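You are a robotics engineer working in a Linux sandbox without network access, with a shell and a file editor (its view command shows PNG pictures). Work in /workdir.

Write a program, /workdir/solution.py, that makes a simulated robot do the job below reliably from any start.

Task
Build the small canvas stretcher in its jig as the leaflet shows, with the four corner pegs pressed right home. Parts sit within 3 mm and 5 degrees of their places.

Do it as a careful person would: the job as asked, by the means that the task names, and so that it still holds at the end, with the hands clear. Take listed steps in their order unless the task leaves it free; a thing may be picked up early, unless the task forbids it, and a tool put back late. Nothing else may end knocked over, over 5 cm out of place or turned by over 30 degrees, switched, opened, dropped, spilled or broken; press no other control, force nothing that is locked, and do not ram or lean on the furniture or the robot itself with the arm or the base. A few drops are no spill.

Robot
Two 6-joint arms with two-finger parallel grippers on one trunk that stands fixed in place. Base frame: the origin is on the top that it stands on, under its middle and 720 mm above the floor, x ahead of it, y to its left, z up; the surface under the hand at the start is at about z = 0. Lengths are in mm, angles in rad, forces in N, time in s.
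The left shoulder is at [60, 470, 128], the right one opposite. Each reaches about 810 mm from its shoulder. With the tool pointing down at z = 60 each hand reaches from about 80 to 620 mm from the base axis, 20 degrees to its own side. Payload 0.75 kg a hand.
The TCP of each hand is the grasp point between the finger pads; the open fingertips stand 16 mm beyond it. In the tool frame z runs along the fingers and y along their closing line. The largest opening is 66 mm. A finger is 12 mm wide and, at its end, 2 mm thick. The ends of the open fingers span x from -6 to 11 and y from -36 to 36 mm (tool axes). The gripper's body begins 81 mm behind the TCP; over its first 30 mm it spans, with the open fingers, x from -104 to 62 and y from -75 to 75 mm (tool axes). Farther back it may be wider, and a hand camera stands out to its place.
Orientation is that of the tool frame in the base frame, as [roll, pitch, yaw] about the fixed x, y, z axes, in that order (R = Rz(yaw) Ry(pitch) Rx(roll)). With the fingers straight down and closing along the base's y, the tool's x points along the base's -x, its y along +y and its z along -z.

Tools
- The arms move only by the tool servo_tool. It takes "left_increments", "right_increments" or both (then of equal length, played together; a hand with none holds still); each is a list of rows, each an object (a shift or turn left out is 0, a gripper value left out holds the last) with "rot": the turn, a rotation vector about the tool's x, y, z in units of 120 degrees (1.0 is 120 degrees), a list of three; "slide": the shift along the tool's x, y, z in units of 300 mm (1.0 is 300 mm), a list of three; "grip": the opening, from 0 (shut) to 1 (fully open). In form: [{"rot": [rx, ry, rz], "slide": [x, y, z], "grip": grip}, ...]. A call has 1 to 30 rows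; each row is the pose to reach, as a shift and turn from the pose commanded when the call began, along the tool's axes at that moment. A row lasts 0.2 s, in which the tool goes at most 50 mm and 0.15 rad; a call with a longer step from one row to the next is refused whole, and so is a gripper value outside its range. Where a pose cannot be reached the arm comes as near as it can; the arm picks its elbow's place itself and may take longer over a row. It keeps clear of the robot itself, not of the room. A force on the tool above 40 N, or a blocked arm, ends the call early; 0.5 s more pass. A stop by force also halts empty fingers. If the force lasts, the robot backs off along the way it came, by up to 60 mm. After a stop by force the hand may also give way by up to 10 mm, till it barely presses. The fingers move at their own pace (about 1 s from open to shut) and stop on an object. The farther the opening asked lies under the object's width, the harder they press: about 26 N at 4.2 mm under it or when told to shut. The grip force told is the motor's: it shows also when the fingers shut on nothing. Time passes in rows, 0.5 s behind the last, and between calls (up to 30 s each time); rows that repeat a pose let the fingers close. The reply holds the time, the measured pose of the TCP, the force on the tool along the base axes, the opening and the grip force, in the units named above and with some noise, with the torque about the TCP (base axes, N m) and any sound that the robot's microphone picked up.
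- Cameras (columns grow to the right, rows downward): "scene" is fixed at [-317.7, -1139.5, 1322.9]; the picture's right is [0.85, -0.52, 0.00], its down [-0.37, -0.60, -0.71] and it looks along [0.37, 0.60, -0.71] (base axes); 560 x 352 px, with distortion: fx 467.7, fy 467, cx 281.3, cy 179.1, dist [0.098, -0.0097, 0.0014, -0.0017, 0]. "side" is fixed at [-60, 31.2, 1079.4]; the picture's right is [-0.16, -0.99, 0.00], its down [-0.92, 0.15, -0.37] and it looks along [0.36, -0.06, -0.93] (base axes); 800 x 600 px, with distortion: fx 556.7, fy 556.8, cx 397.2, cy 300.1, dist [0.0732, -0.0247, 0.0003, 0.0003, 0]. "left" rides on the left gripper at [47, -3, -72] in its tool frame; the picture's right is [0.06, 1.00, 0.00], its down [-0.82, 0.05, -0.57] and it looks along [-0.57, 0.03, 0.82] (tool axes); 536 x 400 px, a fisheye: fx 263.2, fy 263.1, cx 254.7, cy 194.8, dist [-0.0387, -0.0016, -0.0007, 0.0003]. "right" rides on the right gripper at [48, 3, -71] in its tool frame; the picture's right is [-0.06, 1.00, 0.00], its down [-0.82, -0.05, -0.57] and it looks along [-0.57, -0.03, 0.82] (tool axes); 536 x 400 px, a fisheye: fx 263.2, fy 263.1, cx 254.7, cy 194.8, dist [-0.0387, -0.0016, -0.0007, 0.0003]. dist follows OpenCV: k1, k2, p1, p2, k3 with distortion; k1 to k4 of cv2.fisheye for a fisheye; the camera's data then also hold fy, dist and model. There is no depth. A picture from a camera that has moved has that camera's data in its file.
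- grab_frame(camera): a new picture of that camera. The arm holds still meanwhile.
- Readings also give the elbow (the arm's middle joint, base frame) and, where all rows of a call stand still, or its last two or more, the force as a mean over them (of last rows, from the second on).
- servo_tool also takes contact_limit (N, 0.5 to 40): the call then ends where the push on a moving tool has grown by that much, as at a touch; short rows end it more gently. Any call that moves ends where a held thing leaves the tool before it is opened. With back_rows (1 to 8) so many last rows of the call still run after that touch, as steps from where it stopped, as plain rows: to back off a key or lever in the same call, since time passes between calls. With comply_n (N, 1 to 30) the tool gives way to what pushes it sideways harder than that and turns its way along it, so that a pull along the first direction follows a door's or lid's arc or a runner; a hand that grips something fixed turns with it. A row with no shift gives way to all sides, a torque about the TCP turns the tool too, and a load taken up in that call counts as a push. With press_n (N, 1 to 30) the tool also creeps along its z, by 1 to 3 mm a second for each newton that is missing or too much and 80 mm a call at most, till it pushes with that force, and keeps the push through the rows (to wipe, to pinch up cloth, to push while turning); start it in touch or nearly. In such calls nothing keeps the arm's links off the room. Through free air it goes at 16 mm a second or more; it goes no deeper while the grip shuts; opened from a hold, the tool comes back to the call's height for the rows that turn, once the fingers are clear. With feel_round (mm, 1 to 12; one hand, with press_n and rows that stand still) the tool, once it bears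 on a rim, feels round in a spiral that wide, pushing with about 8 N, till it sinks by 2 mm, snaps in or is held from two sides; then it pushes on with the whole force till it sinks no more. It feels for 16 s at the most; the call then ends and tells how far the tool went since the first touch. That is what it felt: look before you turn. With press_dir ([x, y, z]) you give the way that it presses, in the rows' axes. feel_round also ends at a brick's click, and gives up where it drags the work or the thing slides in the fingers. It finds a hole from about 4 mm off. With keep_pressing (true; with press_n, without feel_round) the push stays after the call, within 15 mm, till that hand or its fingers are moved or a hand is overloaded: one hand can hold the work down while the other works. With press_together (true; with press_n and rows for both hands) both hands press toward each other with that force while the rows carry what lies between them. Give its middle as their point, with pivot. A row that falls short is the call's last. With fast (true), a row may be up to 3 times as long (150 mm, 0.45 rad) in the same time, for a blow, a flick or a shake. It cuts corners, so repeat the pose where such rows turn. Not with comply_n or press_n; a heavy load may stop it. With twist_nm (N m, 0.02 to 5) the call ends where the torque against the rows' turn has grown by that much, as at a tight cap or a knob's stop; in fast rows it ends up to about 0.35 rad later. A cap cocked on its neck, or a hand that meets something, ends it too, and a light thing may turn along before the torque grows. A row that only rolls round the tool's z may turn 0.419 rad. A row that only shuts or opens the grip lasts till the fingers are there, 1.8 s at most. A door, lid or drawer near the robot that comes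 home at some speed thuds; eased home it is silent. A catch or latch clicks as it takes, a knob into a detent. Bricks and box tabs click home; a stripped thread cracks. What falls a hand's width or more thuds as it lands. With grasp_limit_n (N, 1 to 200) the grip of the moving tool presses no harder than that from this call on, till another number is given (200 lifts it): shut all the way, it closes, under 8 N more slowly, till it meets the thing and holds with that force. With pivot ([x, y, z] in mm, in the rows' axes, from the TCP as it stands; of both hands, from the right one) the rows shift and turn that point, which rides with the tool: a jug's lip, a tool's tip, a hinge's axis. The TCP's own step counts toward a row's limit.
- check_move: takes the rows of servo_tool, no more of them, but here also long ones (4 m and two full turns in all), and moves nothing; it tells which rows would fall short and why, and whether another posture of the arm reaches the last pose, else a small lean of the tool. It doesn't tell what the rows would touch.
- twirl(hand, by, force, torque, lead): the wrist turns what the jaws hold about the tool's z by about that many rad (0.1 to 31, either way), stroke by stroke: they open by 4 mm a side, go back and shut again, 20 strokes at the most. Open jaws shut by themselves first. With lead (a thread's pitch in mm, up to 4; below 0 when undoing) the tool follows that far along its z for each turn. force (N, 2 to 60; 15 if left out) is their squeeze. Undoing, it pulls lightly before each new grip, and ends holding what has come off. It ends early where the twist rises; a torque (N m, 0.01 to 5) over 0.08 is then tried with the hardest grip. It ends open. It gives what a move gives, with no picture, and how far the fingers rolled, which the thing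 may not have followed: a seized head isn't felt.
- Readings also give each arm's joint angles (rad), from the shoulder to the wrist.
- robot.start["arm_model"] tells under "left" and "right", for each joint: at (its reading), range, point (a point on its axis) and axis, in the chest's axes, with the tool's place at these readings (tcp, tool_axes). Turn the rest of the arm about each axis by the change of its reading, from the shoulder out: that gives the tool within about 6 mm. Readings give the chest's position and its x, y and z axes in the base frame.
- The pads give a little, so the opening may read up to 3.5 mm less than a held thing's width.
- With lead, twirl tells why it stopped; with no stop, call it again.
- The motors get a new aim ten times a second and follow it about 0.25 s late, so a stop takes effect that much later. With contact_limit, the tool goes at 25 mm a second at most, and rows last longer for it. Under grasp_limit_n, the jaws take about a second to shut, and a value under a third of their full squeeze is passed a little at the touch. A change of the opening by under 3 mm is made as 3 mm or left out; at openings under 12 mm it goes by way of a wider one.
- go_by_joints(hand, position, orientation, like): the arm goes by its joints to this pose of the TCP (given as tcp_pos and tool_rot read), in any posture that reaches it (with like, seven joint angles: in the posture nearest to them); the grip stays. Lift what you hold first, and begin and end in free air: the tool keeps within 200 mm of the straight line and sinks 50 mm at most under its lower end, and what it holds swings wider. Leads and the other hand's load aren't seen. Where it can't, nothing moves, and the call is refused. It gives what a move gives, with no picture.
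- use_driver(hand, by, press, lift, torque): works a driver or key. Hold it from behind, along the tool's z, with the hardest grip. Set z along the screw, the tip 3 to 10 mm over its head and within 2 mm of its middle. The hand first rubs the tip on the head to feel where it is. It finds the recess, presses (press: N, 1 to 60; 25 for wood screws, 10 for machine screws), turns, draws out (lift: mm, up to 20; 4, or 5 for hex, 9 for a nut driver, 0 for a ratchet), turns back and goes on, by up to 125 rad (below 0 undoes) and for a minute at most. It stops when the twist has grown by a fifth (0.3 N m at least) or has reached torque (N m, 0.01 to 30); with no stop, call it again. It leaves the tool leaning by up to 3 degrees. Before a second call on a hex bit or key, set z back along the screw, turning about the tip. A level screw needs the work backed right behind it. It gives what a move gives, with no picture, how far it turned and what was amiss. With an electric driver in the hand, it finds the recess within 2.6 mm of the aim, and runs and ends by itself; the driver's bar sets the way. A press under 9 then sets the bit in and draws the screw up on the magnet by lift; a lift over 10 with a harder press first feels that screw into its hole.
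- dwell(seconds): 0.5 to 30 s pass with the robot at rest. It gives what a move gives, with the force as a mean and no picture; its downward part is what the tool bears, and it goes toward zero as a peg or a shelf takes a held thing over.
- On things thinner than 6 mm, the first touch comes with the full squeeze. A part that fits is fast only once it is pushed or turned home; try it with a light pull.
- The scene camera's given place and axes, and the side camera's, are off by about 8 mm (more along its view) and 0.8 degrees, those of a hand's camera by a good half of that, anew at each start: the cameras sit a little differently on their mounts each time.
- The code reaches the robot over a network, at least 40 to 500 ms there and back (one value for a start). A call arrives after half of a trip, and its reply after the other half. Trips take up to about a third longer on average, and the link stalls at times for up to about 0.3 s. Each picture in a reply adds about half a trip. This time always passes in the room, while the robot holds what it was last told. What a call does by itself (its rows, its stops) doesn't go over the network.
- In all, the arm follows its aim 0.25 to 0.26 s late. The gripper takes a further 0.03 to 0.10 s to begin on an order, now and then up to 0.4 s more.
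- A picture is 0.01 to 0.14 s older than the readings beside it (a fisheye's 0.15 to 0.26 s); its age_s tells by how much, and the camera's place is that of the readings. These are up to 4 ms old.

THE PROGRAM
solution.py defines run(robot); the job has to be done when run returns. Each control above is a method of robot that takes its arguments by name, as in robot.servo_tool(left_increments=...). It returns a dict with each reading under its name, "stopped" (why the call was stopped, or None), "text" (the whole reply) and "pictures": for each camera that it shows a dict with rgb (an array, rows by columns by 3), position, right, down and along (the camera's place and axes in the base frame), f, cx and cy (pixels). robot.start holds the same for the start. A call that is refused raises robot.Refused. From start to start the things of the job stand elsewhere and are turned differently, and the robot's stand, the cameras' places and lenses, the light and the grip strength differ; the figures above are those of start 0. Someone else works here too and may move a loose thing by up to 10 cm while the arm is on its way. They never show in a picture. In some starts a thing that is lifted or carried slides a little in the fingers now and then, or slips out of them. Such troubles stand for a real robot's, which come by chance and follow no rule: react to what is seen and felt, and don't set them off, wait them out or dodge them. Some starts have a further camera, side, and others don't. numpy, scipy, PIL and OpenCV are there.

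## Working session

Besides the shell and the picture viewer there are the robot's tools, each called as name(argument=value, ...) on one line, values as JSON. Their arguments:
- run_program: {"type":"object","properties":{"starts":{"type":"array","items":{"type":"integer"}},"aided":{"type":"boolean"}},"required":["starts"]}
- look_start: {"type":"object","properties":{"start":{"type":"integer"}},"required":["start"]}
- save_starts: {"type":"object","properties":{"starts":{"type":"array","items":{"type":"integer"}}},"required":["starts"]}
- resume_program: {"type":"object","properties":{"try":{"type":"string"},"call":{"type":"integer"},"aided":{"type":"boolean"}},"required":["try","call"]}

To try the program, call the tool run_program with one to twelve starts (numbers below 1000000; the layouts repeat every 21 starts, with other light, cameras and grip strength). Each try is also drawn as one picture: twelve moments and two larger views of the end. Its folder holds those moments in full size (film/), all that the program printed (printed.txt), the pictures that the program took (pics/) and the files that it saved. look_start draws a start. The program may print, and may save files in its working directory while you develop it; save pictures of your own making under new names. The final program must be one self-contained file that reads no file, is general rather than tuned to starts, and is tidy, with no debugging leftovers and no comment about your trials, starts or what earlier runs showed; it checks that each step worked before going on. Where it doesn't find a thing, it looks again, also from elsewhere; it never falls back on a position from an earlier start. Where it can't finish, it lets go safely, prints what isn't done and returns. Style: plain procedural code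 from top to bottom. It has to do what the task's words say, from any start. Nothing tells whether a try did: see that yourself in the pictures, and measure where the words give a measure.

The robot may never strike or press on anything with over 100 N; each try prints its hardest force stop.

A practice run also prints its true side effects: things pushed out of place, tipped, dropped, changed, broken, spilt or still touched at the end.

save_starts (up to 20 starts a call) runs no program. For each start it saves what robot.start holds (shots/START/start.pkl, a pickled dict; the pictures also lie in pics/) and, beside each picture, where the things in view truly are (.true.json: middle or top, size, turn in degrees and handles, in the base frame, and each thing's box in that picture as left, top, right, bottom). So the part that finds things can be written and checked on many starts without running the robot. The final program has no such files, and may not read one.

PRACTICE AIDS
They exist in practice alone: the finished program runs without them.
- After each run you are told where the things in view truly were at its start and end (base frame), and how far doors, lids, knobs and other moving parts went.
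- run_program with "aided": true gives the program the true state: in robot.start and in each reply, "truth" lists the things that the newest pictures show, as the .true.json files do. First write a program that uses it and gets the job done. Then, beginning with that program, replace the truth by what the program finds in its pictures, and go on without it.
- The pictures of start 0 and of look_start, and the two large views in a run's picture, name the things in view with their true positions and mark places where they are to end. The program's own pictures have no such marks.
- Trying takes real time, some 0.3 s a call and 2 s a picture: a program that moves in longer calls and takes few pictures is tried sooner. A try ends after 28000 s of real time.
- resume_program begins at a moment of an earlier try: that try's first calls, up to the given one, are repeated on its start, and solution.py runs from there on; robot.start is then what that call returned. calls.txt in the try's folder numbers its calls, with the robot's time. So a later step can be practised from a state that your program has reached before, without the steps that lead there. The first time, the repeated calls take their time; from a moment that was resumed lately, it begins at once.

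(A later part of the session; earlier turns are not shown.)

```bash
cd /workdir; cat src/f_find.py; cat devhead.py mk.sh lg.sh ev.sh
```

```text
# ---------------------------------------------------------------- finding the parts

COUNT = dict(long=2, short=2, cross=1, brace=4, block=1, peg=4)
HALF = dict(jig=(137.5, 167.5), long=(150, 15), short=(120, 15), cross=(120, 15), brace=(75.6, 12), block=(75, 18))
MAP_CORNER, MAP_SIZE, MAP_CELL = np.array([-100.0, -720.0]), (420, 680), 2.0


def is_lying(thing):
    return thing["kind"] == "peg" and abs(thing["pose"][2, 2]) < 0.7


def lying_peg(x, y, heading, floor=0.0):
    return pose((x, y, floor + 5), about_z(heading) @ about_y(np.pi / 2))


def resting_spread(thing, shift, spin):
    """The covariance of a resting thing's pose: it may be shifted and turned, and tilted if it is perched on others."""
    axes = block_diag(thing["pose"][:3, :3], thing["pose"][:3, :3])
    upright = (2, 0.04, 0.04) if thing.get("perched") else (0.2, 0.002, 0.002)
    return axes.T @ np.diag([shift, shift, *upright, spin]) ** 2 @ axes


def on_table(jig, points):
    """Whether places lie on the open table: short of its edges, the wall and the leaflet."""
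    x, y = points[..., 0] - jig[0, 3], points[..., 1] - jig[1, 3]
    return (x > -400) & (x < 350) & (y > -535) & (y < 560) & ((x < 195) | (np.abs(y) > 180))


def height_map(things, without=()):
    """The height of these things' tops over the map, but for those of some paints."""
    heights = np.full(MAP_SIZE, -1, np.float32)
    tops = [carry(thing["pose"], np.c_[corners, np.full(len(corners), z1)]) for thing in things if not is_lying(thing)
            for corners, _, z1, paint in KIT[thing["kind"]]["prisms"] if paint not in without]
    for top in sorted(tops, key=lambda top: top[0, 2]):
        cv2.fillPoly(heights, [np.int32(np.round((top[:, :2] - MAP_CORNER) / MAP_CELL)[:, ::-1])], top[:, 2].mean())
    return heights


def height_at(heights, points):
    cells = np.clip(np.int32(np.round((points[..., :2] - MAP_CORNER) / MAP_CELL)), 0, np.subtract(MAP_SIZE, 1))
    return heights[cells[..., 0], cells[..., 1]]


def table_map(views, jig, z, known, see_through=(PLATE,)):
    """Shade and hue from above at height z, over those of the bare table; not a number where unseen or hidden."""
    grid = np.stack(np.meshgrid(*[np.arange(n) * MAP_CELL for n in MAP_SIZE], [z], indexing="ij"), -1)[:, :, 0]
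    grid[..., :2] += MAP_CORNER
    table = on_table(jig, grid)
    bare = table & (np.abs(carry(inverse(jig), grid)[..., :2]) > HALF["jig"]).any(2)
    total, weights = np.zeros((*MAP_SIZE, 2)), np.zeros(MAP_SIZE)
    heights = cv2.dilate(height_map(known, see_through), np.ones((3, 3)))
    for view in views:
        tint, clear = seen_from_above(view, view["camera"], "tint", grid)
        away = grid - view["camera"][:3, 3]
        steep = -away[..., 2] / np.linalg.norm(away, axis=2)
        clear &= table & (steep > 0.45)
        for level in range(0, 48, 6):
            passing = grid[..., :2] + away[..., :2] * ((level - z) / away[..., 2:])
            clear &= height_at(heights, passing) < level - 0.5
        if (clear & bare).sum() < 500:
            continue
        tint, plain = tint[..., :2], np.float32(clear & bare)
        level = np.percentile(tint[plain > 0], 35, axis=0)
        for allowed in ((1.5, 0.2), (0.45, 0.2)):
            chosen = np.float32(plain * (np.abs(tint - level) < allowed).all(2))
            sums = np.dstack([tint * chosen[..., None], chosen])
            sums = cv2.resize(cv2.GaussianBlur(cv2.resize(sums, None, fx=0.25, fy=0.25, interpolation=cv2.INTER_AREA), (0, 0), 5), MAP_SIZE[::-1])
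            level = (sums[..., :2] + 1e-3 * level) / (sums[..., 2:] + 1e-3)
        headroom = np.clip(-level[..., :1], 0.2, 1)
        weight = clear * steep ** 8 * (300 / np.linalg.norm(away, axis=2) * headroom[..., 0]) ** 2
        total, weights = total + (tint - level) / headroom * weight[..., None], weights + weight
    return total / np.where(weights > 0, weights, np.nan)[..., None]


def pattern_for(kind):
    """Groups of places on a part that must look like it, and groups round it and in its holes that must not."""
    def line(a, b, count):
        return np.linspace(a, b, count)

    if kind == "peg":
        return ([line((a * 2, 0), (a * 13, 0), 3) for a in (-1, 1)],
                [line((-12, b * 10), (12, b * 10), 4) for b in (-1, 1)] + [line((a * 24, -2), (a * 24, 2), 2) for a in (-1, 1)])
    (length, width), mitre = HALF[kind], kind == "brace"
    inside = [line((a * 8, b * (width - 5)), (a * (length - 5 - mitre * (15 + 7 * b)), b * (width - 5)), 6)
              for a in (-1, 1) for b in (-1, 1)]
    outside = [line((-0.6 * length, b * (width + 5)), (0.6 * length, b * (width + 5)), 8) for b in (-1, 1)]
    outside += [line((a * (length + 7 - 3 * mitre), -7), (a * (length + 7 - 17 * mitre), 7), 3) for a in (-1, 1)]
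    if kind == "cross":
        return inside + [np.array([(-105.0, 0), (105, 0)])], outside
    return inside, outside + [np.array([bore[:2] for bore in KIT[kind]["bores"]], float)]


def match_pattern(looks, kind, count):
    """The best places (score, x, y, yaw) for a kind of part in a map of how much each cell looks like it."""
    inside, outside = pattern_for(kind)
    padded = np.nan_to_num(np.pad(looks.astype(np.float32), 90, constant_values=np.nan), nan=0.25 if kind == "peg" else 0.45)
    cells = np.argwhere(padded > 0.55)
    index, values = cells @ (padded.shape[1], 1), padded.ravel()
    best, angles = np.full(len(cells), -1.0), np.zeros(len(cells))
    for yaw in np.arange(0, 360 if kind == "brace" else 180, 10 if kind == "peg" else 3) * DEG:
        alive, levels = np.arange(len(cells)), []
        for number, group in enumerate(inside + outside):
            steps = np.round(group @ about_z(yaw)[:2, :2].T / MAP_CELL).astype(int) @ (padded.shape[1], 1)
            level = values[index[alive, None] + steps].mean(1)
            keep = level > 0.4 if number < len(inside) else np.ones(len(alive), bool)
            alive, levels = alive[keep], [earlier[keep] for earlier in levels] + [level[keep]]
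        high, low = np.array(levels[:len(inside)]), np.array(levels[len(inside):])
        score = (high.min(0) + high.mean(0) - low.max(0) - low.mean(0)) / 2
        better = score > best[alive]
        best[alive[better]], angles[alive[better]] = score[better], yaw
    places, found = (cells - 90) * MAP_CELL + MAP_CORNER, []
    while len(found) < count and len(best) and best.max() > 0.25:
        k = best.argmax()
        found.append((best[k], *places[k], angles[k]))
        best[(np.abs((places - places[k]) @ about_z(angles[k])[:2, :2]) < HALF.get(kind, (22, 10))).all(1)] = -1
    return found


def hull_points(thing):
    """Points all over a thing, no more than some millimetres apart."""
    return carry(thing["pose"], KIT[thing["kind"]]["points"][::3])


def distance_to(thing, points):
    """How far points are outside a thing (a little less than that near its corners); below 0 inside it."""
    points = carry(inverse(thing["pose"]), points)
    return np.min([(points @ normals.T - offsets).max(-1) for normals, offsets, *_ in KIT[thing["kind"]]["solids"]], 0)


def best_views(thing, views):
    """The views that show enough of a thing, the best first."""
    points, ranking = hull_points(thing), []
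    for number, view in enumerate(views):
        seen = carry(inverse(view["camera"]), points)
        clear = (sample(view["room"], to_pixels(view["lens"], seen)[None]) > 5).mean()
        if clear > 0.35:
            ranking.append((-clear ** 2 / np.linalg.norm(seen, axis=1).mean() ** 2, number))
    return [views[number] for _, number in sorted(ranking)]


def neighbours(things, thing):
    return [other for other in things if other is not thing and np.linalg.norm(other["pose"][:3, 3] - thing["pose"][:3, 3]) < 400]


def judge(thing, things, views):
    """Fit a supposed thing in the views that show it best; gives the share of its edges that are really there."""
    results = [(0, thing["pose"])]
    for view in best_views(thing, views)[:2]:
        _, poses, shares, _ = fit_view(view, view["camera"], view["spread"], [thing] + neighbours(things, thing),
                                       {0: resting_spread(thing, 3, 0.08)}, (8, 6, 4, 3, 2) if thing.get("perched") else (4, 3, 2))
        results.append((shares[0][1] * (shares[0][0] >= 12), poses[0]))
        if results[-1][0] > 0.8:
            break
    share, thing["pose"] = max(results, key=lambda result: result[0])
    return share


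def pegs_in_block(block, views):
    """The pegs that stand in the block: each hides some of the bright wood behind its hole."""
    holes = [bore[0] for bore in KIT["block"]["bores"]]
    shafts = np.array([[(x, 0, z) for z in np.arange(23, 42, 1.5)] for x in holes])
    wood = np.array([[(x, y, 18) for x in np.arange(-70, 71, 5) for y in (-12, 12)]])
    dark, weights = np.zeros(4), np.full(4, 1e-9)
    for view in best_views(block, views)[:3]:
        camera, poses, shares, _ = fit_view(view, view["camera"], view["spread"], [block], {0: resting_spread(block, 3, 0.03)}, (5, 3, 2))
        camera = inverse(poses[0]) @ camera
        eye = camera[:3, 3]
        behind = eye + (shafts - eye) * (eye[2] - 18) / (eye[2] - shafts[..., 2:])
        telling = ((np.abs(behind[..., :2]) < (73, 16)).all(2)
                   & (np.hypot(behind[..., :1] - holes, behind[..., 1:2]).min(2) > 8))
        shade, clear = seen_from_above(view, camera, "shade", shafts)
        bright, bright_clear = seen_from_above(view, camera, "shade", wood)
        if shares[0][1] > 0.6 and bright_clear.any():
            weight = telling * clear / (eye @ eye) ** 2
            dark += (np.clip(np.median(bright[bright_clear]) - shade, 0, 1.2) * weight).sum(1) * 1e10
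            weights += weight.sum(1) * 1e10
    LOG("standing", dark / weights, weights)
    return [dict(kind="peg", pose=block["pose"] @ pose((x, 0, 24))) for x, share in zip(holes, dark / weights) if share > 0.55]


def come_to_rest(kind, x, y, yaw, heights):
    """A bar or brace as it would lie at this spot, on whatever is under it."""
    under = np.concatenate([np.c_[np.linspace(a, b, 40) * 0.97, np.full(40, z0)] for corners, z0, _, _ in KIT[kind]["prisms"]
                            for a, b in ((corners[0], corners[1]), (corners[3], corners[2]), (corners[0], corners[2]))])
    floor = np.maximum(height_at(heights, carry(flat(x, y, 0, yaw), under)), 0) - under[:, 2]
    z, along, across = linprog((1, 0, 0), -np.c_[np.ones(len(under)), under[:, :2]], -floor,
                               bounds=[(0, None), (-0.4, 0.4), (-0.4, 0.4)]).x
    return dict(kind=kind, pose=flat(x, y, z, yaw) @ pose(axes=turn((across, -along, 0))), perched=z > 1)


def short_of(things):
    """The kinds of which the kit has more than these."""
    return [kind for kind in COUNT if sum(thing["kind"] == kind for thing in things) < COUNT[kind]]


def accept(guesses, views, known):
    """Of guesses (score, thing), the best ones whose edges are there, that overlap nothing, and that the kit has."""
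    found = []
    for score, thing in sorted(guesses, key=lambda guess: -guess[0]):
        kind, middle = thing["kind"], hull_points(thing) * 0.7 + 0.3 * hull_points(thing).mean(0)
        others = [other for other in known + found if other["kind"] == kind or not (other.get("seated") and thing.get("perched"))]
        if kind in short_of(known + found) and all(distance_to(other, middle).min() > -1 for other in others):
            share = judge(thing, known + found, views)
            LOG(kind, round(score, 2), thing["pose"][:3, 3].round(), round(share, 2))
            if (share + score > 1.35 and share > 0.3) if kind == "peg" else share > 0.62:
                found.append(thing)
    return found


def find_timber(views, known, levels):
    """The bars, the braces and the block that these views show besides the known things, at or near these heights."""
    heights, found = height_map(known), []
    for z in levels:
        kinds = [kind for kind in short_of(known + found) if kind != "peg"]
        if kinds:
            shade, hue = table_map(views, known[0]["pose"], z, known + found).transpose(2, 0, 1)
            wood = np.clip(shade + 0.5 * hue, -0.1, 1)
            spots = [(kind, *spot) for kind in kinds for spot in match_pattern(wood, kind, COUNT[kind] + 3)]
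            found += accept([(score, dict(kind=kind, pose=flat(x, y, 0, yaw))) for kind, score, x, y, yaw in spots if z < 20]
                            + [(score - 0.3, come_to_rest(kind, x, y, yaw, heights)) for kind, score, x, y, yaw in spots if len(levels) > 1],
                            views, known + found)
    return found + [peg for block in found if block["kind"] == "block" for peg in pegs_in_block(block, views)]


def find_pegs(views, known, floors, doubts):
    """The pegs that lie at these heights besides the known ones; last at spots where one was looked for in vain."""
    heights, found = height_map(known), []
    for floor in floors:
        if "peg" in short_of(known + found):
            see_through = (PLATE, WOOD, CHERRY) if floor > 20 else (PLATE,)
            shade, hue = table_map(views, known[0]["pose"], floor + 6, known + found, see_through).transpose(2, 0, 1)
            walnut = np.clip(np.minimum(hue / 0.32, (0.75 - shade) / 0.5), 0, 1)
            walnut[cv2.dilate(np.uint8(np.abs(heights - floor) < 3), np.ones((13, 13))) == 0] = 0
            found += accept([(score - 0.1 * sum(np.hypot(*(doubt - (x, y))) < 8 for doubt in doubts), dict(kind="peg", pose=lying_peg(x, y, yaw, floor)))
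                             for score, x, y, yaw in match_pattern(walnut, "peg", 10)
                             if abs(height_at(heights, np.array([x, y])) - floor) < 3], views, known + found)
    return found


def find_leaflet(views, jig):
    """How far to the left of the jig the leaflet leans on the wall: where the bright strip of its foot is."""
    shade = table_map(views, jig, 14, [])[..., 0]
    row, column = np.int32((jig[:2, 3] + (180, -290) - MAP_CORNER) / MAP_CELL)
    paper = np.nan_to_num(np.clip(shade[row:row + 6, max(column, 0):column + 350] * 3 - 1, -1, 1)).mean(0)
    return (max(column, 0) + np.convolve(paper, np.ones(211), "valid").argmax() + 105) * MAP_CELL + MAP_CORNER[1] - jig[1, 3]
import pickle,time,sys,base64,traceback
np.set_printoptions(linewidth=250,suppress=True,precision=2)
D6=np.array([1,1,1,57.3,57.3,57.3]); DEV=dict(n=0,t=0,calls=0,f=None)
def LOG(*a,view=None):
    if DEV['f'] is None: DEV['f']=open('log.txt','w')
    tag=''
    if view is not None:
        DEV['n']+=1; tag=' #%d'%DEV['n']; s=2
        m=cv2.resize(view['rgb'][...,::-1].astype(np.uint8),None,fx=s,fy=s,interpolation=cv2.INTER_CUBIC); E=view.get('fit')
        for p,ok in zip(E['pixel'],E['fitting']) if E else (): cv2.circle(m,tuple(np.round((p+0.5)*s-0.5).astype(int).tolist()),1,(0,255,0) if ok else (0,0,255),-1)
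        cv2.imwrite('v%03d.jpg'%DEV['n'],m,[cv2.IMWRITE_JPEG_QUALITY,88])
    DEV['f'].write('%d %.0f '%(DEV['calls'],DEV['t'])+' '.join(('%.2f'%x if isinstance(x,float) else str(x)) for x in a).replace('array','').replace('np.float64','')+tag+'\n'); DEV['f'].flush()
class Spy:
    def __init__(s,r): s.r=r; s.start=r.start; s.Refused=r.Refused
    def __getattr__(s,n):
        def f(**k):
            DEV['calls']+=1; r=getattr(s.r,n)(**k); DEV['t']=r.get('time_s',DEV['t']); DEV['last']=r
            if r.get('stopped'): LOG('STOPPED',n,r['stopped'])
            for line in r.get('text','').split('\n'):
                if 'sound' in line or 'heard' in line or 'microphone' in line: LOG('SOUND',line[:150])
            return r
        return f
def SAVE(scene): pickle.dump((DEV['calls'],scene),open('s%d.pkl'%DEV['calls'],'wb'))
LEAN=lambda T:int(np.degrees(np.arccos(-T[2,2]*.99999)))
_run=run
def run(robot):
    try: _run(Spy(robot))
    except Exception: LOG('CRASH',traceback.format_exc())
#!/bin/bash
cat src/*.py devhead.py "$@" > solution.py; python3 -m pyflakes solution.py 2>/dev/null | grep -v "imported but"; python3 -c "import ast;ast.parse(open('solution.py').read())"
#!/bin/bash
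# lg.sh run from to : compact log (V=1 keeps observe details)
sed 's/  */ /g; s/\[ /[/g; s/ \]/]/g; s/\b0\.\([0-9]\)/.\1/g; s/1\.00/1/g' runs/$1*/log.txt | grep -v ' SAG ' | awk -v a=${2:-0} -v b=${3:-99999} '($1+0>=a && $1+0<=b) || $1!~/^[0-9]/' | if [ -z "$V" ]; then sed -E 's/(observe [a-z]+ [^ ]+) .* (thing .*)/\1 \2/; s/ goal \[.*//; /SAVED/d; /^ *[~^]+$/d'; else cat; fi | cut -c1-${W:-200}
#!/bin/bash
# events only
W=${W:-150} ./lg.sh $1 $2 $3 | grep -E "MOVE|SETBACK|SEARCH|STOPPED|stock|CRASH|CHECK|SOUND|END|Error"
```

```bash
cd /workdir; cat src/g_plan.py
```

```text
# ---------------------------------------------------------------- keeping clear

# The hand as convex solids in tool axes: the fingers with the gap between them; boxes for rail, wrist and both cameras.
FINGER_PLANES = unit(np.array([(1, 0, 0.364), (-1, 0, 0.364), (0, 1, 0.436), (0, -1, 0.436),
                               (1, 0, 0), (-1, 0, 0), (0, 1, 0), (0, -1, 0), (0, 0, 1), (0, 0, -1)]))
BODY_BOXES = np.array([[(-28, -75, -105), (26, 75, -81)], [(-44, -44, -235), (44, 44, -105)],
                       [(-110, -36, -146), (-40, 36, -100)], [(36, -14, -88), (60, 14, -66)]])
BODY_CORNERS = np.array([(x, y, z) for low, high in BODY_BOXES for x in (low[0], high[0]) for y in (low[1], high[1])
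                         for z in (low[2], high[2])])
HAND_CORNERS = np.r_[BODY_CORNERS[:8], BODY_CORNERS[16:], [(0, 0, 16), (0, -60, -30), (0, 60, -30)]]
BODY_MARGIN = 6.0
HOVER = 55.0
PAD = np.array([2.5, 0, 12])


def grid_points(xs, ys, zs):
    return np.stack(np.meshgrid(xs, ys, zs), -1).reshape(-1, 3).astype(float)


def column(middle, radius, z0, z1):
    """Points on the side and the top of an upright cylinder."""
    rings = [(radius, z) for z in np.arange(z1, z0, -12)] + [(r, z1) for r in np.arange(radius, 0, -14)]
    return np.array([(middle[0] + r * np.cos(a), middle[1] + r * np.sin(a), z) for r, z in rings
                     for a in np.linspace(0, 2 * np.pi, int(r / 2) + 2)])


def room_points(jig, leaflet):
    """Points on what stands round the work: the leaflet, the wall and its sill, the paint pots, the robot itself."""
    x, y = jig[:2, 3]
    stand = np.r_[grid_points([0], np.linspace(-215, 215, 36), np.arange(0, 275, 9)),
                  grid_points(np.arange(0, 190, 12), (-215, 215), np.arange(0, 275, 12))]
    stand += np.outer(stand[:, 2], (0.725, 0, 0)) + (x + 161, y + leaflet, 0)
    along = np.arange(-700, 700, 20)
    found = [stand, grid_points([x + 355], along, np.arange(0, 500, 20)), grid_points(x + np.arange(295, 355, 20), along, [250, 275, 300, 325]),
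             grid_points(x + np.arange(-110, 300, 14), y + np.arange(588, 760, 14), [40, 60, 80]),
             column((0, 0), 52, 0, 55), column((0, 0), 29, 55, 200), column((-30, 0), 45, 200, 500)]
    found += [column((x + ahead, y + 541), 24, 0, 58) for ahead in (-87, -7)]
    for shoulder in SHOULDER.values():
        found += [column(shoulder, 108, 0, 72), column(shoulder, 68, 72, 170)]
    return np.concatenate(found)


def skin_points(kind):
    """Points on a part's edges and all over its upward faces."""
    found = [KIT[kind]["points"][::2]]
    for corners, _, z1, _ in KIT[kind]["prisms"]:
        low, high = np.min(corners, 0), np.max(corners, 0)
        found.append(grid_points(np.arange(low[0] + 3, high[0], 7), np.arange(low[1] + 3, high[1], 7), [z1]))
    if kind == "peg":
        found += [KIT[kind]["points"][::4] * (1, 1, share) for share in (0.2, 0.6)]
    found = np.concatenate(found)
    return found[distance_to(dict(kind=kind, pose=np.eye(4)), found) < 0.5]


SKIN = {kind: skin_points(kind) for kind in KIT}


def obstacles(scene, without=None):
    return np.concatenate([scene["room"]] + [carry(thing["pose"], SKIN[thing["kind"]])
                                            for thing in scene["things"] if thing is not without])


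def box_gap(points, low, high):
    return np.maximum(low - points, points - high).max(1).min(initial=99)


def clearance(T, opening, cloud, load=None):
    """The least room round the hand at this pose, and round its load (kind, pose in the tool), among a cloud of points."""
    near = carry(inverse(T), cloud[(np.abs(cloud - carry(T, (0, 0, -70))) < 230).all(1)])
    half = opening / 2 + 1.9
    offsets = (FINGER_PLANES * [(7.5, 0, 16), (-2.5, 0, 16), (0, half, 16), (0, -half, 16), (32, 0, 0), (-34, 0, 0),
                                (0, half + 28, 0), (0, -half - 28, 0), (0, 0, 14), (0, 0, -81)]).sum(1)
    room = (near @ FINGER_PLANES.T - offsets).max(1).min(initial=99)
    body = min(carry(T, BODY_CORNERS)[:, 2].min(), *[box_gap(near, low, high) for low, high in BODY_BOXES])
    room = min(room, body - BODY_MARGIN)
    if load is not None:
        points = KIT[load[0]]["points"]
        room = min(room, box_gap(carry(inverse(load[1]), near), points.min(0), points.max(0)), carry(T @ load[1], points[::8])[:, 2].min())
    return room


def raised(T, height):
    return pose((0, 0, height)) @ T


def strain(arm, T):
    """How awkward a tool pose (or each of many) is for an arm; endless where it is out of reach."""
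    q = joints_for(arm["hand"], T) - arm["offset"]
    _, _, elbow, roll, pitch, spin = np.abs(np.moveaxis(q, -1, 0))
    cost = 4 * np.maximum(0, 0.8 - elbow) + 3 * np.maximum(0, 0.6 - pitch) + 0.3 * roll + 0.05 * spin + np.maximum(0, spin - 2.6)
    return np.where(((q > JOINT_RANGE[0]) & (q < JOINT_RANGE[1])).all(-1), cost, np.inf)


def above(scene, arm, T, height):
    """The tool pose this high over T, or as high as the arm reaches and has room."""
    cloud = obstacles(scene, arm["load"])
    while height > HOVER and (strain(arm, raised(T, height)) == np.inf or clearance(raised(T, height), arm["opening"], cloud) < 12):
        height -= 5
    return raised(T, height)


def robot_allows(robot, arm, path):
    """Whether the robot's own check lets the tool go along these true joints."""
    path = np.array(path)[np.unique(np.linspace(0, len(path) - 1, 30).astype(int))]
    reply = robot.check_move(**{arm["hand"] + "_increments": rows_for(arm, aim_for(arm, path))})
    return "fall short" not in reply["text"]


def robot_reaches(robot, arm, T):
    """Whether the robot's own check lets the tool come down to this pose, with some millimetres to spare."""
    inward, centreward = (np.r_[7 * unit(spot - T[:2, 3]), -2] for spot in (SHOULDER[arm["hand"]][:2], (0, 0)))
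    poses = np.array([raised(T, HOVER)] + [pose(shift) @ T for shift in (-inward, centreward, inward)])
    ends = joints_for(arm["hand"], poses)
    path = np.r_[np.linspace(joints_now(arm), ends[0], 12)[1:], ends[1:]]
    text = robot.check_move(**{arm["hand"] + "_increments": rows_for(arm, aim_for(arm, path))})["text"]
    short = re.search(r"fall short: rows? ([\d, ]+)", text)
    LOG("CHECK", text[:130]) if short else None
    return not short or ("no clear posture" not in text and int(short[1].split(",")[0]) < 10)


def plan_way(arm, start, end, opening, cloud, load=None):
    """Joints from start to end that keep the hand and its load clear: straight, or by way of a point in between."""
    hand = arm["hand"]

    def sweep(a, b):
        return list(np.linspace(a, b, int(np.abs(b - a) @ (18, 14, 12, 7, 7, 6)) + 2)[1:])

    def room_at(q):
        T = tool_pose(hand, q)
        return min(clearance(T, opening, cloud, load), carry(T, (0, 0, 16))[2])

    first, last = (min(room, 0.8 * room) - 1 for room in (room_at(start), room_at(end)))
    chance, vias = np.random.default_rng(0), []
    for _ in range(400):
        share = chance.uniform(0.1, 0.9)
        via = start + share * (end - start) + chance.normal(0, 1, 6) * (0.25, 0.25, 0.25, 0.1, 0.25, 0.8) * chance.uniform(0.3, 1.3)
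        if ((via - arm["offset"] > JOINT_RANGE[0]) & (via - arm["offset"] < JOINT_RANGE[1])).all():
            length = sum(np.linalg.norm(step * (3, 3, 3, 1, 1, 0.7)) for step in (via - start, end - via))
            vias.append((length, via))
    for widening, via in itertools.product((1.5, 0), [(start + end) / 2] + [via for _, via in sorted(vias, key=lambda item: item[0])]):
        path = sweep(start, via) + sweep(via, end)
        steps = np.arange(len(path))
        needs = np.minimum(np.minimum(first + widening * steps, last + widening * steps[::-1]), 32 if load else 20)
        if all(room_at(path[k]) > needs[k] for k in (*steps[len(path) // 2::5], *steps)):
            yield path


# ---------------------------------------------------------------- choosing how to move a part

NAME = dict(long="long bar", short="short bar", cross="cross bar", peg="corner peg", brace="brace")
EASY = 3.5


def places_in_jig(kind):
    """Where the leaflet wants the parts of a kind, in the jig's axes."""
    corners = [(a, b) for a in (1, -1) for b in (1, -1)]
    return dict(long=[flat(105 * a, 0, 12, np.pi / 2) for a in (1, -1)], short=[flat(0, 135 * b, 12) for b in (1, -1)],
                cross=[flat(0, 0, 12)], peg=[flat(105 * a, 135 * b, 30) for a, b in corners],
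                brace=[flat(75 * a, 105 * b, 30, np.arctan2(b, a) - np.pi / 2) for a, b in corners])[kind]


def alike(kind, T):
    """All poses that put a part of this kind in the same place as T does."""
    spins = np.arange(0, 360, dict(peg=20 if abs(T[2, 2]) > 0.7 else 360, brace=360).get(kind, 180)) * DEG
    ends = (0, np.pi) if kind == "peg" else (0,)
    return [T @ pose(axes=about_z(spin) @ about_y(end)) for spin in spins for end in ends]


def grasp_at(point, width, tip, heading, lean, roll=0):
    """(cost, tool pose, width) for fingers that straddle a point, their lowest corner at height tip; angles in degrees."""
    T = pose(axes=downward(heading * DEG, lean * DEG) @ turn((roll * DEG, 0, 0)))
    corners = carry(T, [(x, side * (width / 2 + 6), 16) for x in (7.5, -2.5) for side in (-1, 1)])
    T[:3, 3] = np.r_[point[:2] - carry(T, PAD)[:2], tip - corners[:, 2].min()]
    return abs(lean) / 30 + abs(roll) / 5, T, width


def grasps_for(thing):
    """Ways to take a thing where it is: (cost, tool pose, its width between the fingers)."""
    kind, T = thing["kind"], thing["pose"]
    if is_lying(thing):
        along, tip = np.arctan2(T[1, 2], T[0, 2]) / DEG, T[2, 3] - 4.5
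        found = [(abs(shift) / 20 - abs(lean) / 40, grasp_at(carry(T, (0, 0, shift)), 10, tip, along + flip, lean, roll))
                 for shift in (0, -6, 6, -12, 12) for flip in (0, 180) for lean in (0, 15, -15, 30, -30, -40, 45) for roll in (0, -14, 14)]
        found += [(0.5 + abs(shift) / 2, grasp_at(T[:3, 3] + shift * np.cross(UP, T[:3, 2]), 36, tip, along + flip, lean))
                  for shift in (0, -4, 4) for flip in (90, 270) for lean in range(-30, 46, 15)]
    elif kind == "peg":
        found = [(0, grasp_at(T[:3, 3], 10, T[2, 3] + 5, heading, lean)) for heading in range(0, 360, 20) for lean in (0, 12, -12, 25, -25)]
    else:
        shifts = dict(long=(-26, 26, -42, 42), short=(0, -20, 20), cross=(0, -20, 20, -40, 40), brace=(0, -14, 14, -26, 26))[kind]
        found = [(abs(shift) / 30, grasp_at(np.array([shift, 0]), 2 * HALF[kind][1], 1 if roll else 3, flip, lean, roll))
                 for shift in shifts for flip in (0, 180) for lean in (0, 10, -10, 20, -20, 30, -30, 42, -42) for roll in (0, -10, 10)]
        found = [(extra, (cost, T @ tool, width)) for extra, (cost, tool, width) in found]
    return [(extra + cost, tool, width) for extra, (cost, tool, width) in found]


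def grip_after(thing, tool, width):
    """A thing's pose in the tool once the fingers have shut on it, squared it and centred it."""
    grip = inverse(tool) @ thing["pose"]
    across = grip[:3, 1]
    if thing["kind"] == "peg":
        across = grip[:3, 2] if width > 20 else unit((0, 1, 0) - grip[1, 2] * grip[:3, 2])
    grip = pose(PAD, turn(np.cross(across, (0, np.sign(across[1]), 0)))) @ pose(-PAD) @ grip
    return pose((0, -grip[1, 3], 0)) @ grip


def opening_for(T, width, cloud):
    """The widest useful opening for coming down to this pose or leaving it, and the room that is left; or None."""
    for gap in (9, 6, 4, 2.5) if clearance(T, width + 5, cloud) > 1.9 else ():
        room = min(gap, *[clearance(raised(T, height), width + 2 * gap, cloud) for height in (0, 12, 30, 60)])
        if room > min(gap, 4) - 0.6:
            return width + 2 * gap, room
    return None


def reach_cost(arm, T):
    """The cost of coming down to tool poses: their strain, and more near the robot or where the like has failed before."""
    corners = HAND_CORNERS @ np.swapaxes(T[..., :3, :3], -1, -2) + T[..., None, :3, 3]
    base = np.hypot(np.linalg.norm(corners[..., :2] - SHOULDER[arm["hand"]][:2], axis=-1), np.maximum(corners[..., 2] - 40, 0))
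    tight = np.maximum(150 - base, 75 - np.linalg.norm(corners[..., :2], axis=-1)).max(-1)
    cost = strain(arm, T) + 0.3 * strain(arm, raised(T, HOVER)) + np.where(tight < 42, np.maximum(tight, 0) / 10, np.inf)
    for failed, penalty in arm["failed"]:
        cost = cost + np.where(np.abs((T - failed) * (70, 70, 70, 1)).max((-1, -2)) < 10, penalty, 0)
    return cost


def planner_for(thing, arms, cloud):
    """A function that gives the best move of a thing to one of some goals, with the tool no steeper than told; or None."""
    holder = [arm for arm in arms if arm["load"] is thing]
    if holder:
        arms, grasps = holder, [(0, thing["pose"] @ inverse(holder[0]["grip"]), holder[0]["width"])]
        pick_costs, room = np.zeros((1, 1)), {0: (holder[0]["width"], 9)}
    else:
        grasps, room = grasps_for(thing), {}
        pick_costs = np.array([reach_cost(arm, np.array([tool for _, tool, _ in grasps])) for arm in arms]) + [cost for cost, _, _ in grasps]
    hands = np.array([inverse(grip_after(thing, tool, width)) for _, tool, width in grasps])
    usable = np.isfinite(pick_costs)

    def best(goals, steepest):
        ends, moves = np.array([T for goal in goals for T in alike(thing["kind"], goal)]), []
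        side, number, end = np.nonzero(usable[..., None] & (hands[:, :3, 2] @ ends[:, 2, :3].T < -np.cos(steepest)))
        puts, costs = ends[end] @ hands[number], pick_costs[side, number]
        for k, arm in enumerate(arms):
            costs[side == k] += reach_cost(arm, puts[side == k])
        tried = 0
        for k in np.argsort(costs)[:np.isfinite(costs).sum()]:
            _, pick, width = grasps[number[k]]
            if number[k] not in room:
                room[number[k]] = opening_for(pick, width, cloud)
                usable[:, number[k]] &= bool(room[number[k]])
            if room[number[k]]:
                (opening, gap), leaving, tried = room[number[k]], opening_for(puts[k], width, cloud), tried + 1
                if leaving:
                    moves.append(dict(thing=thing, arm=arms[side[k]], pick=pick, put=puts[k], goal=ends[end[k]], width=width, opening=opening,
                                      leaving=leaving[0], cost=costs[k] + 0.3 * (12 - min(gap, 6) - min(leaving[1], 6))))
                if len(moves) == 3 or tried == 60:
                    break
        return cheapest(moves)

    return best


def cheapest(moves):
    return min((move for move in moves if move), key=lambda move: move["cost"], default=None)


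def open_places(scene, kind):
    places = [scene["things"][0]["pose"] @ place for place in places_in_jig(kind)]
    taken = [thing["pose"][:3, 3] for thing in scene["things"] if thing["kind"] == kind and thing.get("seated")]
    return [place for place in places if all(np.linalg.norm(place[:3, 3] - spot) > 10 for spot in taken)]


def lies_in(thing, place):
    """Whether a part is down in this place of the jig; a peg may still stand proud."""
    off = min((step_of(inverse(T) @ thing["pose"]) for T in alike(thing["kind"], place)), key=lambda step: np.linalg.norm(step[3:]))
    if thing["kind"] == "peg":
        return np.linalg.norm(off[:2]) < 3.5 and abs(off[2]) < 14 and np.linalg.norm(off[3:5]) < 12 * DEG
    return np.linalg.norm(off[:2]) < 6 and abs(off[2]) < 2.7 and np.abs(off[3:] / (4, 1.6 * 150 / HALF[thing["kind"]][0], 4)).max() < DEG


def stopovers(scene, thing, cloud, lying):
    """Free places (cost, pose) where a part can wait for a new grasp, on the table or the cross bar; the best first."""
    kind, jig = thing["kind"], scene["things"][0]["pose"]
    spots = grid_points(np.arange(60, 600, 40), jig[1, 3] + np.arange(-480, 481, 40), [0])
    if kind != "peg":
        poses = [flat(*spot, yaw) for spot in spots for yaw in np.arange(0, 360 if kind == "brace" else 180, 45) * DEG]
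    elif lying:
        poses = [lying_peg(x, y, np.arctan2(y - 470 * np.sign(y), x - 60)) for x, y, _ in spots]
    else:
        poses = [flat(x, y, 18) for x, y, _ in spots]
    near = cKDTree(np.r_[cloud[cloud[:, 2] < 70, :2], carry(thing["pose"], SKIN[kind])[:, :2]])
    outlines = np.array([carry(T, KIT[kind]["points"][::12]) for T in poses])
    gaps = near.query(outlines[..., :2], distance_upper_bound=70)[0].min(1)
    gaps[~on_table(jig, outlines - (0, 30, 0)).all(1)] = 0
    found = [(max(0, 70 - gap) / 40, T) for gap, T in zip(gaps, poses) if gap > 22]
    if not open_places(scene, "cross") and not lying:
        tops = dict(peg=[flat(x, 0, 48) for x in (-100, -60, -20, 20)], brace=[flat(-20, 0, 30, yaw) for yaw in (0, np.pi)])
        found += [(0.3, jig @ T) for T in tops.get(kind, []) if distance_to(dict(kind=kind, pose=raised(jig @ T, 4)), cloud).min() > 3]
    aims = np.array([thing["pose"][:2, 3]] if lying else [place[:2, 3] for place in open_places(scene, kind)])
    return sorted(((cost + np.linalg.norm(aims - T[:2, 3], axis=1).min() / 400, T) for cost, T in found), key=lambda item: item[0])


def best_move(scene, thing, cloud, stops):
    """The first move of the best way to seat a thing with so many stopovers at most, and the cost of all of it; or None."""
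    plan, places = planner_for(thing, scene["arms"], cloud), open_places(scene, thing["kind"])
    direct = plan([place for place in places if lies_in(thing, place)] or places, (26 if thing["kind"] == "peg" else 43) * DEG)
    moves = [dict(direct, seating=True)] if direct else []
    if stops and not (direct and direct["cost"] < EASY):
        staged = ((cost, plan([T], 63 * DEG)) for cost, T in stopovers(scene, thing, cloud, stops > 1 and thing["kind"] == "peg"))
        for cost, move in itertools.islice((pair for pair in staged if pair[1]), 25):
            onward = best_move(scene, dict(kind=thing["kind"], pose=move["goal"]), cloud, stops - 1)
            if onward:
                moves.append(dict(move, seating=False, cost=move["cost"] + cost + 1 + onward["cost"]))
            if len(moves) >= (1 if stops > 1 else 8):
                break
    return cheapest(moves)


def forget(scene, thing):
    """Strike a thing off the list of what is known; it will be looked for."""
    scene["things"] = [other for other in scene["things"] if other is not thing]
    scene["lost"].append(thing)


def move_aside(scene, hemmed):
    """A move that takes a loose neighbour of one of these parts to a stopover; or None."""
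    for other in scene["things"]:
        if (not other.get("seated") and other["kind"] != "block"
                and any(other is not thing and distance_to(other, hull_points(thing)).min() < 30 for thing in hemmed)):
            cloud = obstacles(scene, other)
            plan = planner_for(other, scene["arms"], cloud)
            move = next(filter(None, (plan([T], 63 * DEG) for _, T in stopovers(scene, other, cloud, True))), None)
            if move:
                return dict(move, seating=False)
    return None


def next_move(scene, kind):
    """The next move for this kind of part: into the jig if that can be done well, else to where it can be taken anew.

    A part in the hand comes first, then one that lies on the jig.
    """
    held = [arm["load"] for arm in scene["arms"] if arm["load"]]
    if held and held[0]["kind"] != kind:
        raise Setback(f"the {NAME[held[0]['kind']]} is not needed yet")
    loose = [thing for thing in scene["things"] if thing["kind"] == kind and not thing.get("seated")]
    on_jig = [thing for thing in loose if distance_to(scene["things"][0], hull_points(thing) * (1, 1, 0)).min() < 0.5]
    for things, stops in itertools.product([held] if held else [on_jig, loose], (0, 1, 2)):
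        move = cheapest(best_move(scene, thing, obstacles(scene, thing), stops) for thing in things)
        if move and (stops or move["cost"] < EASY):
            return move
    move = None if held else move_aside(scene, loose)
    if move:
        return move
    for thing in [] if held else loose:
        forget(scene, thing)
    raise Setback(f"no way was found to take a {NAME[kind]}" if loose else f"a {NAME[kind]} was not found")
```

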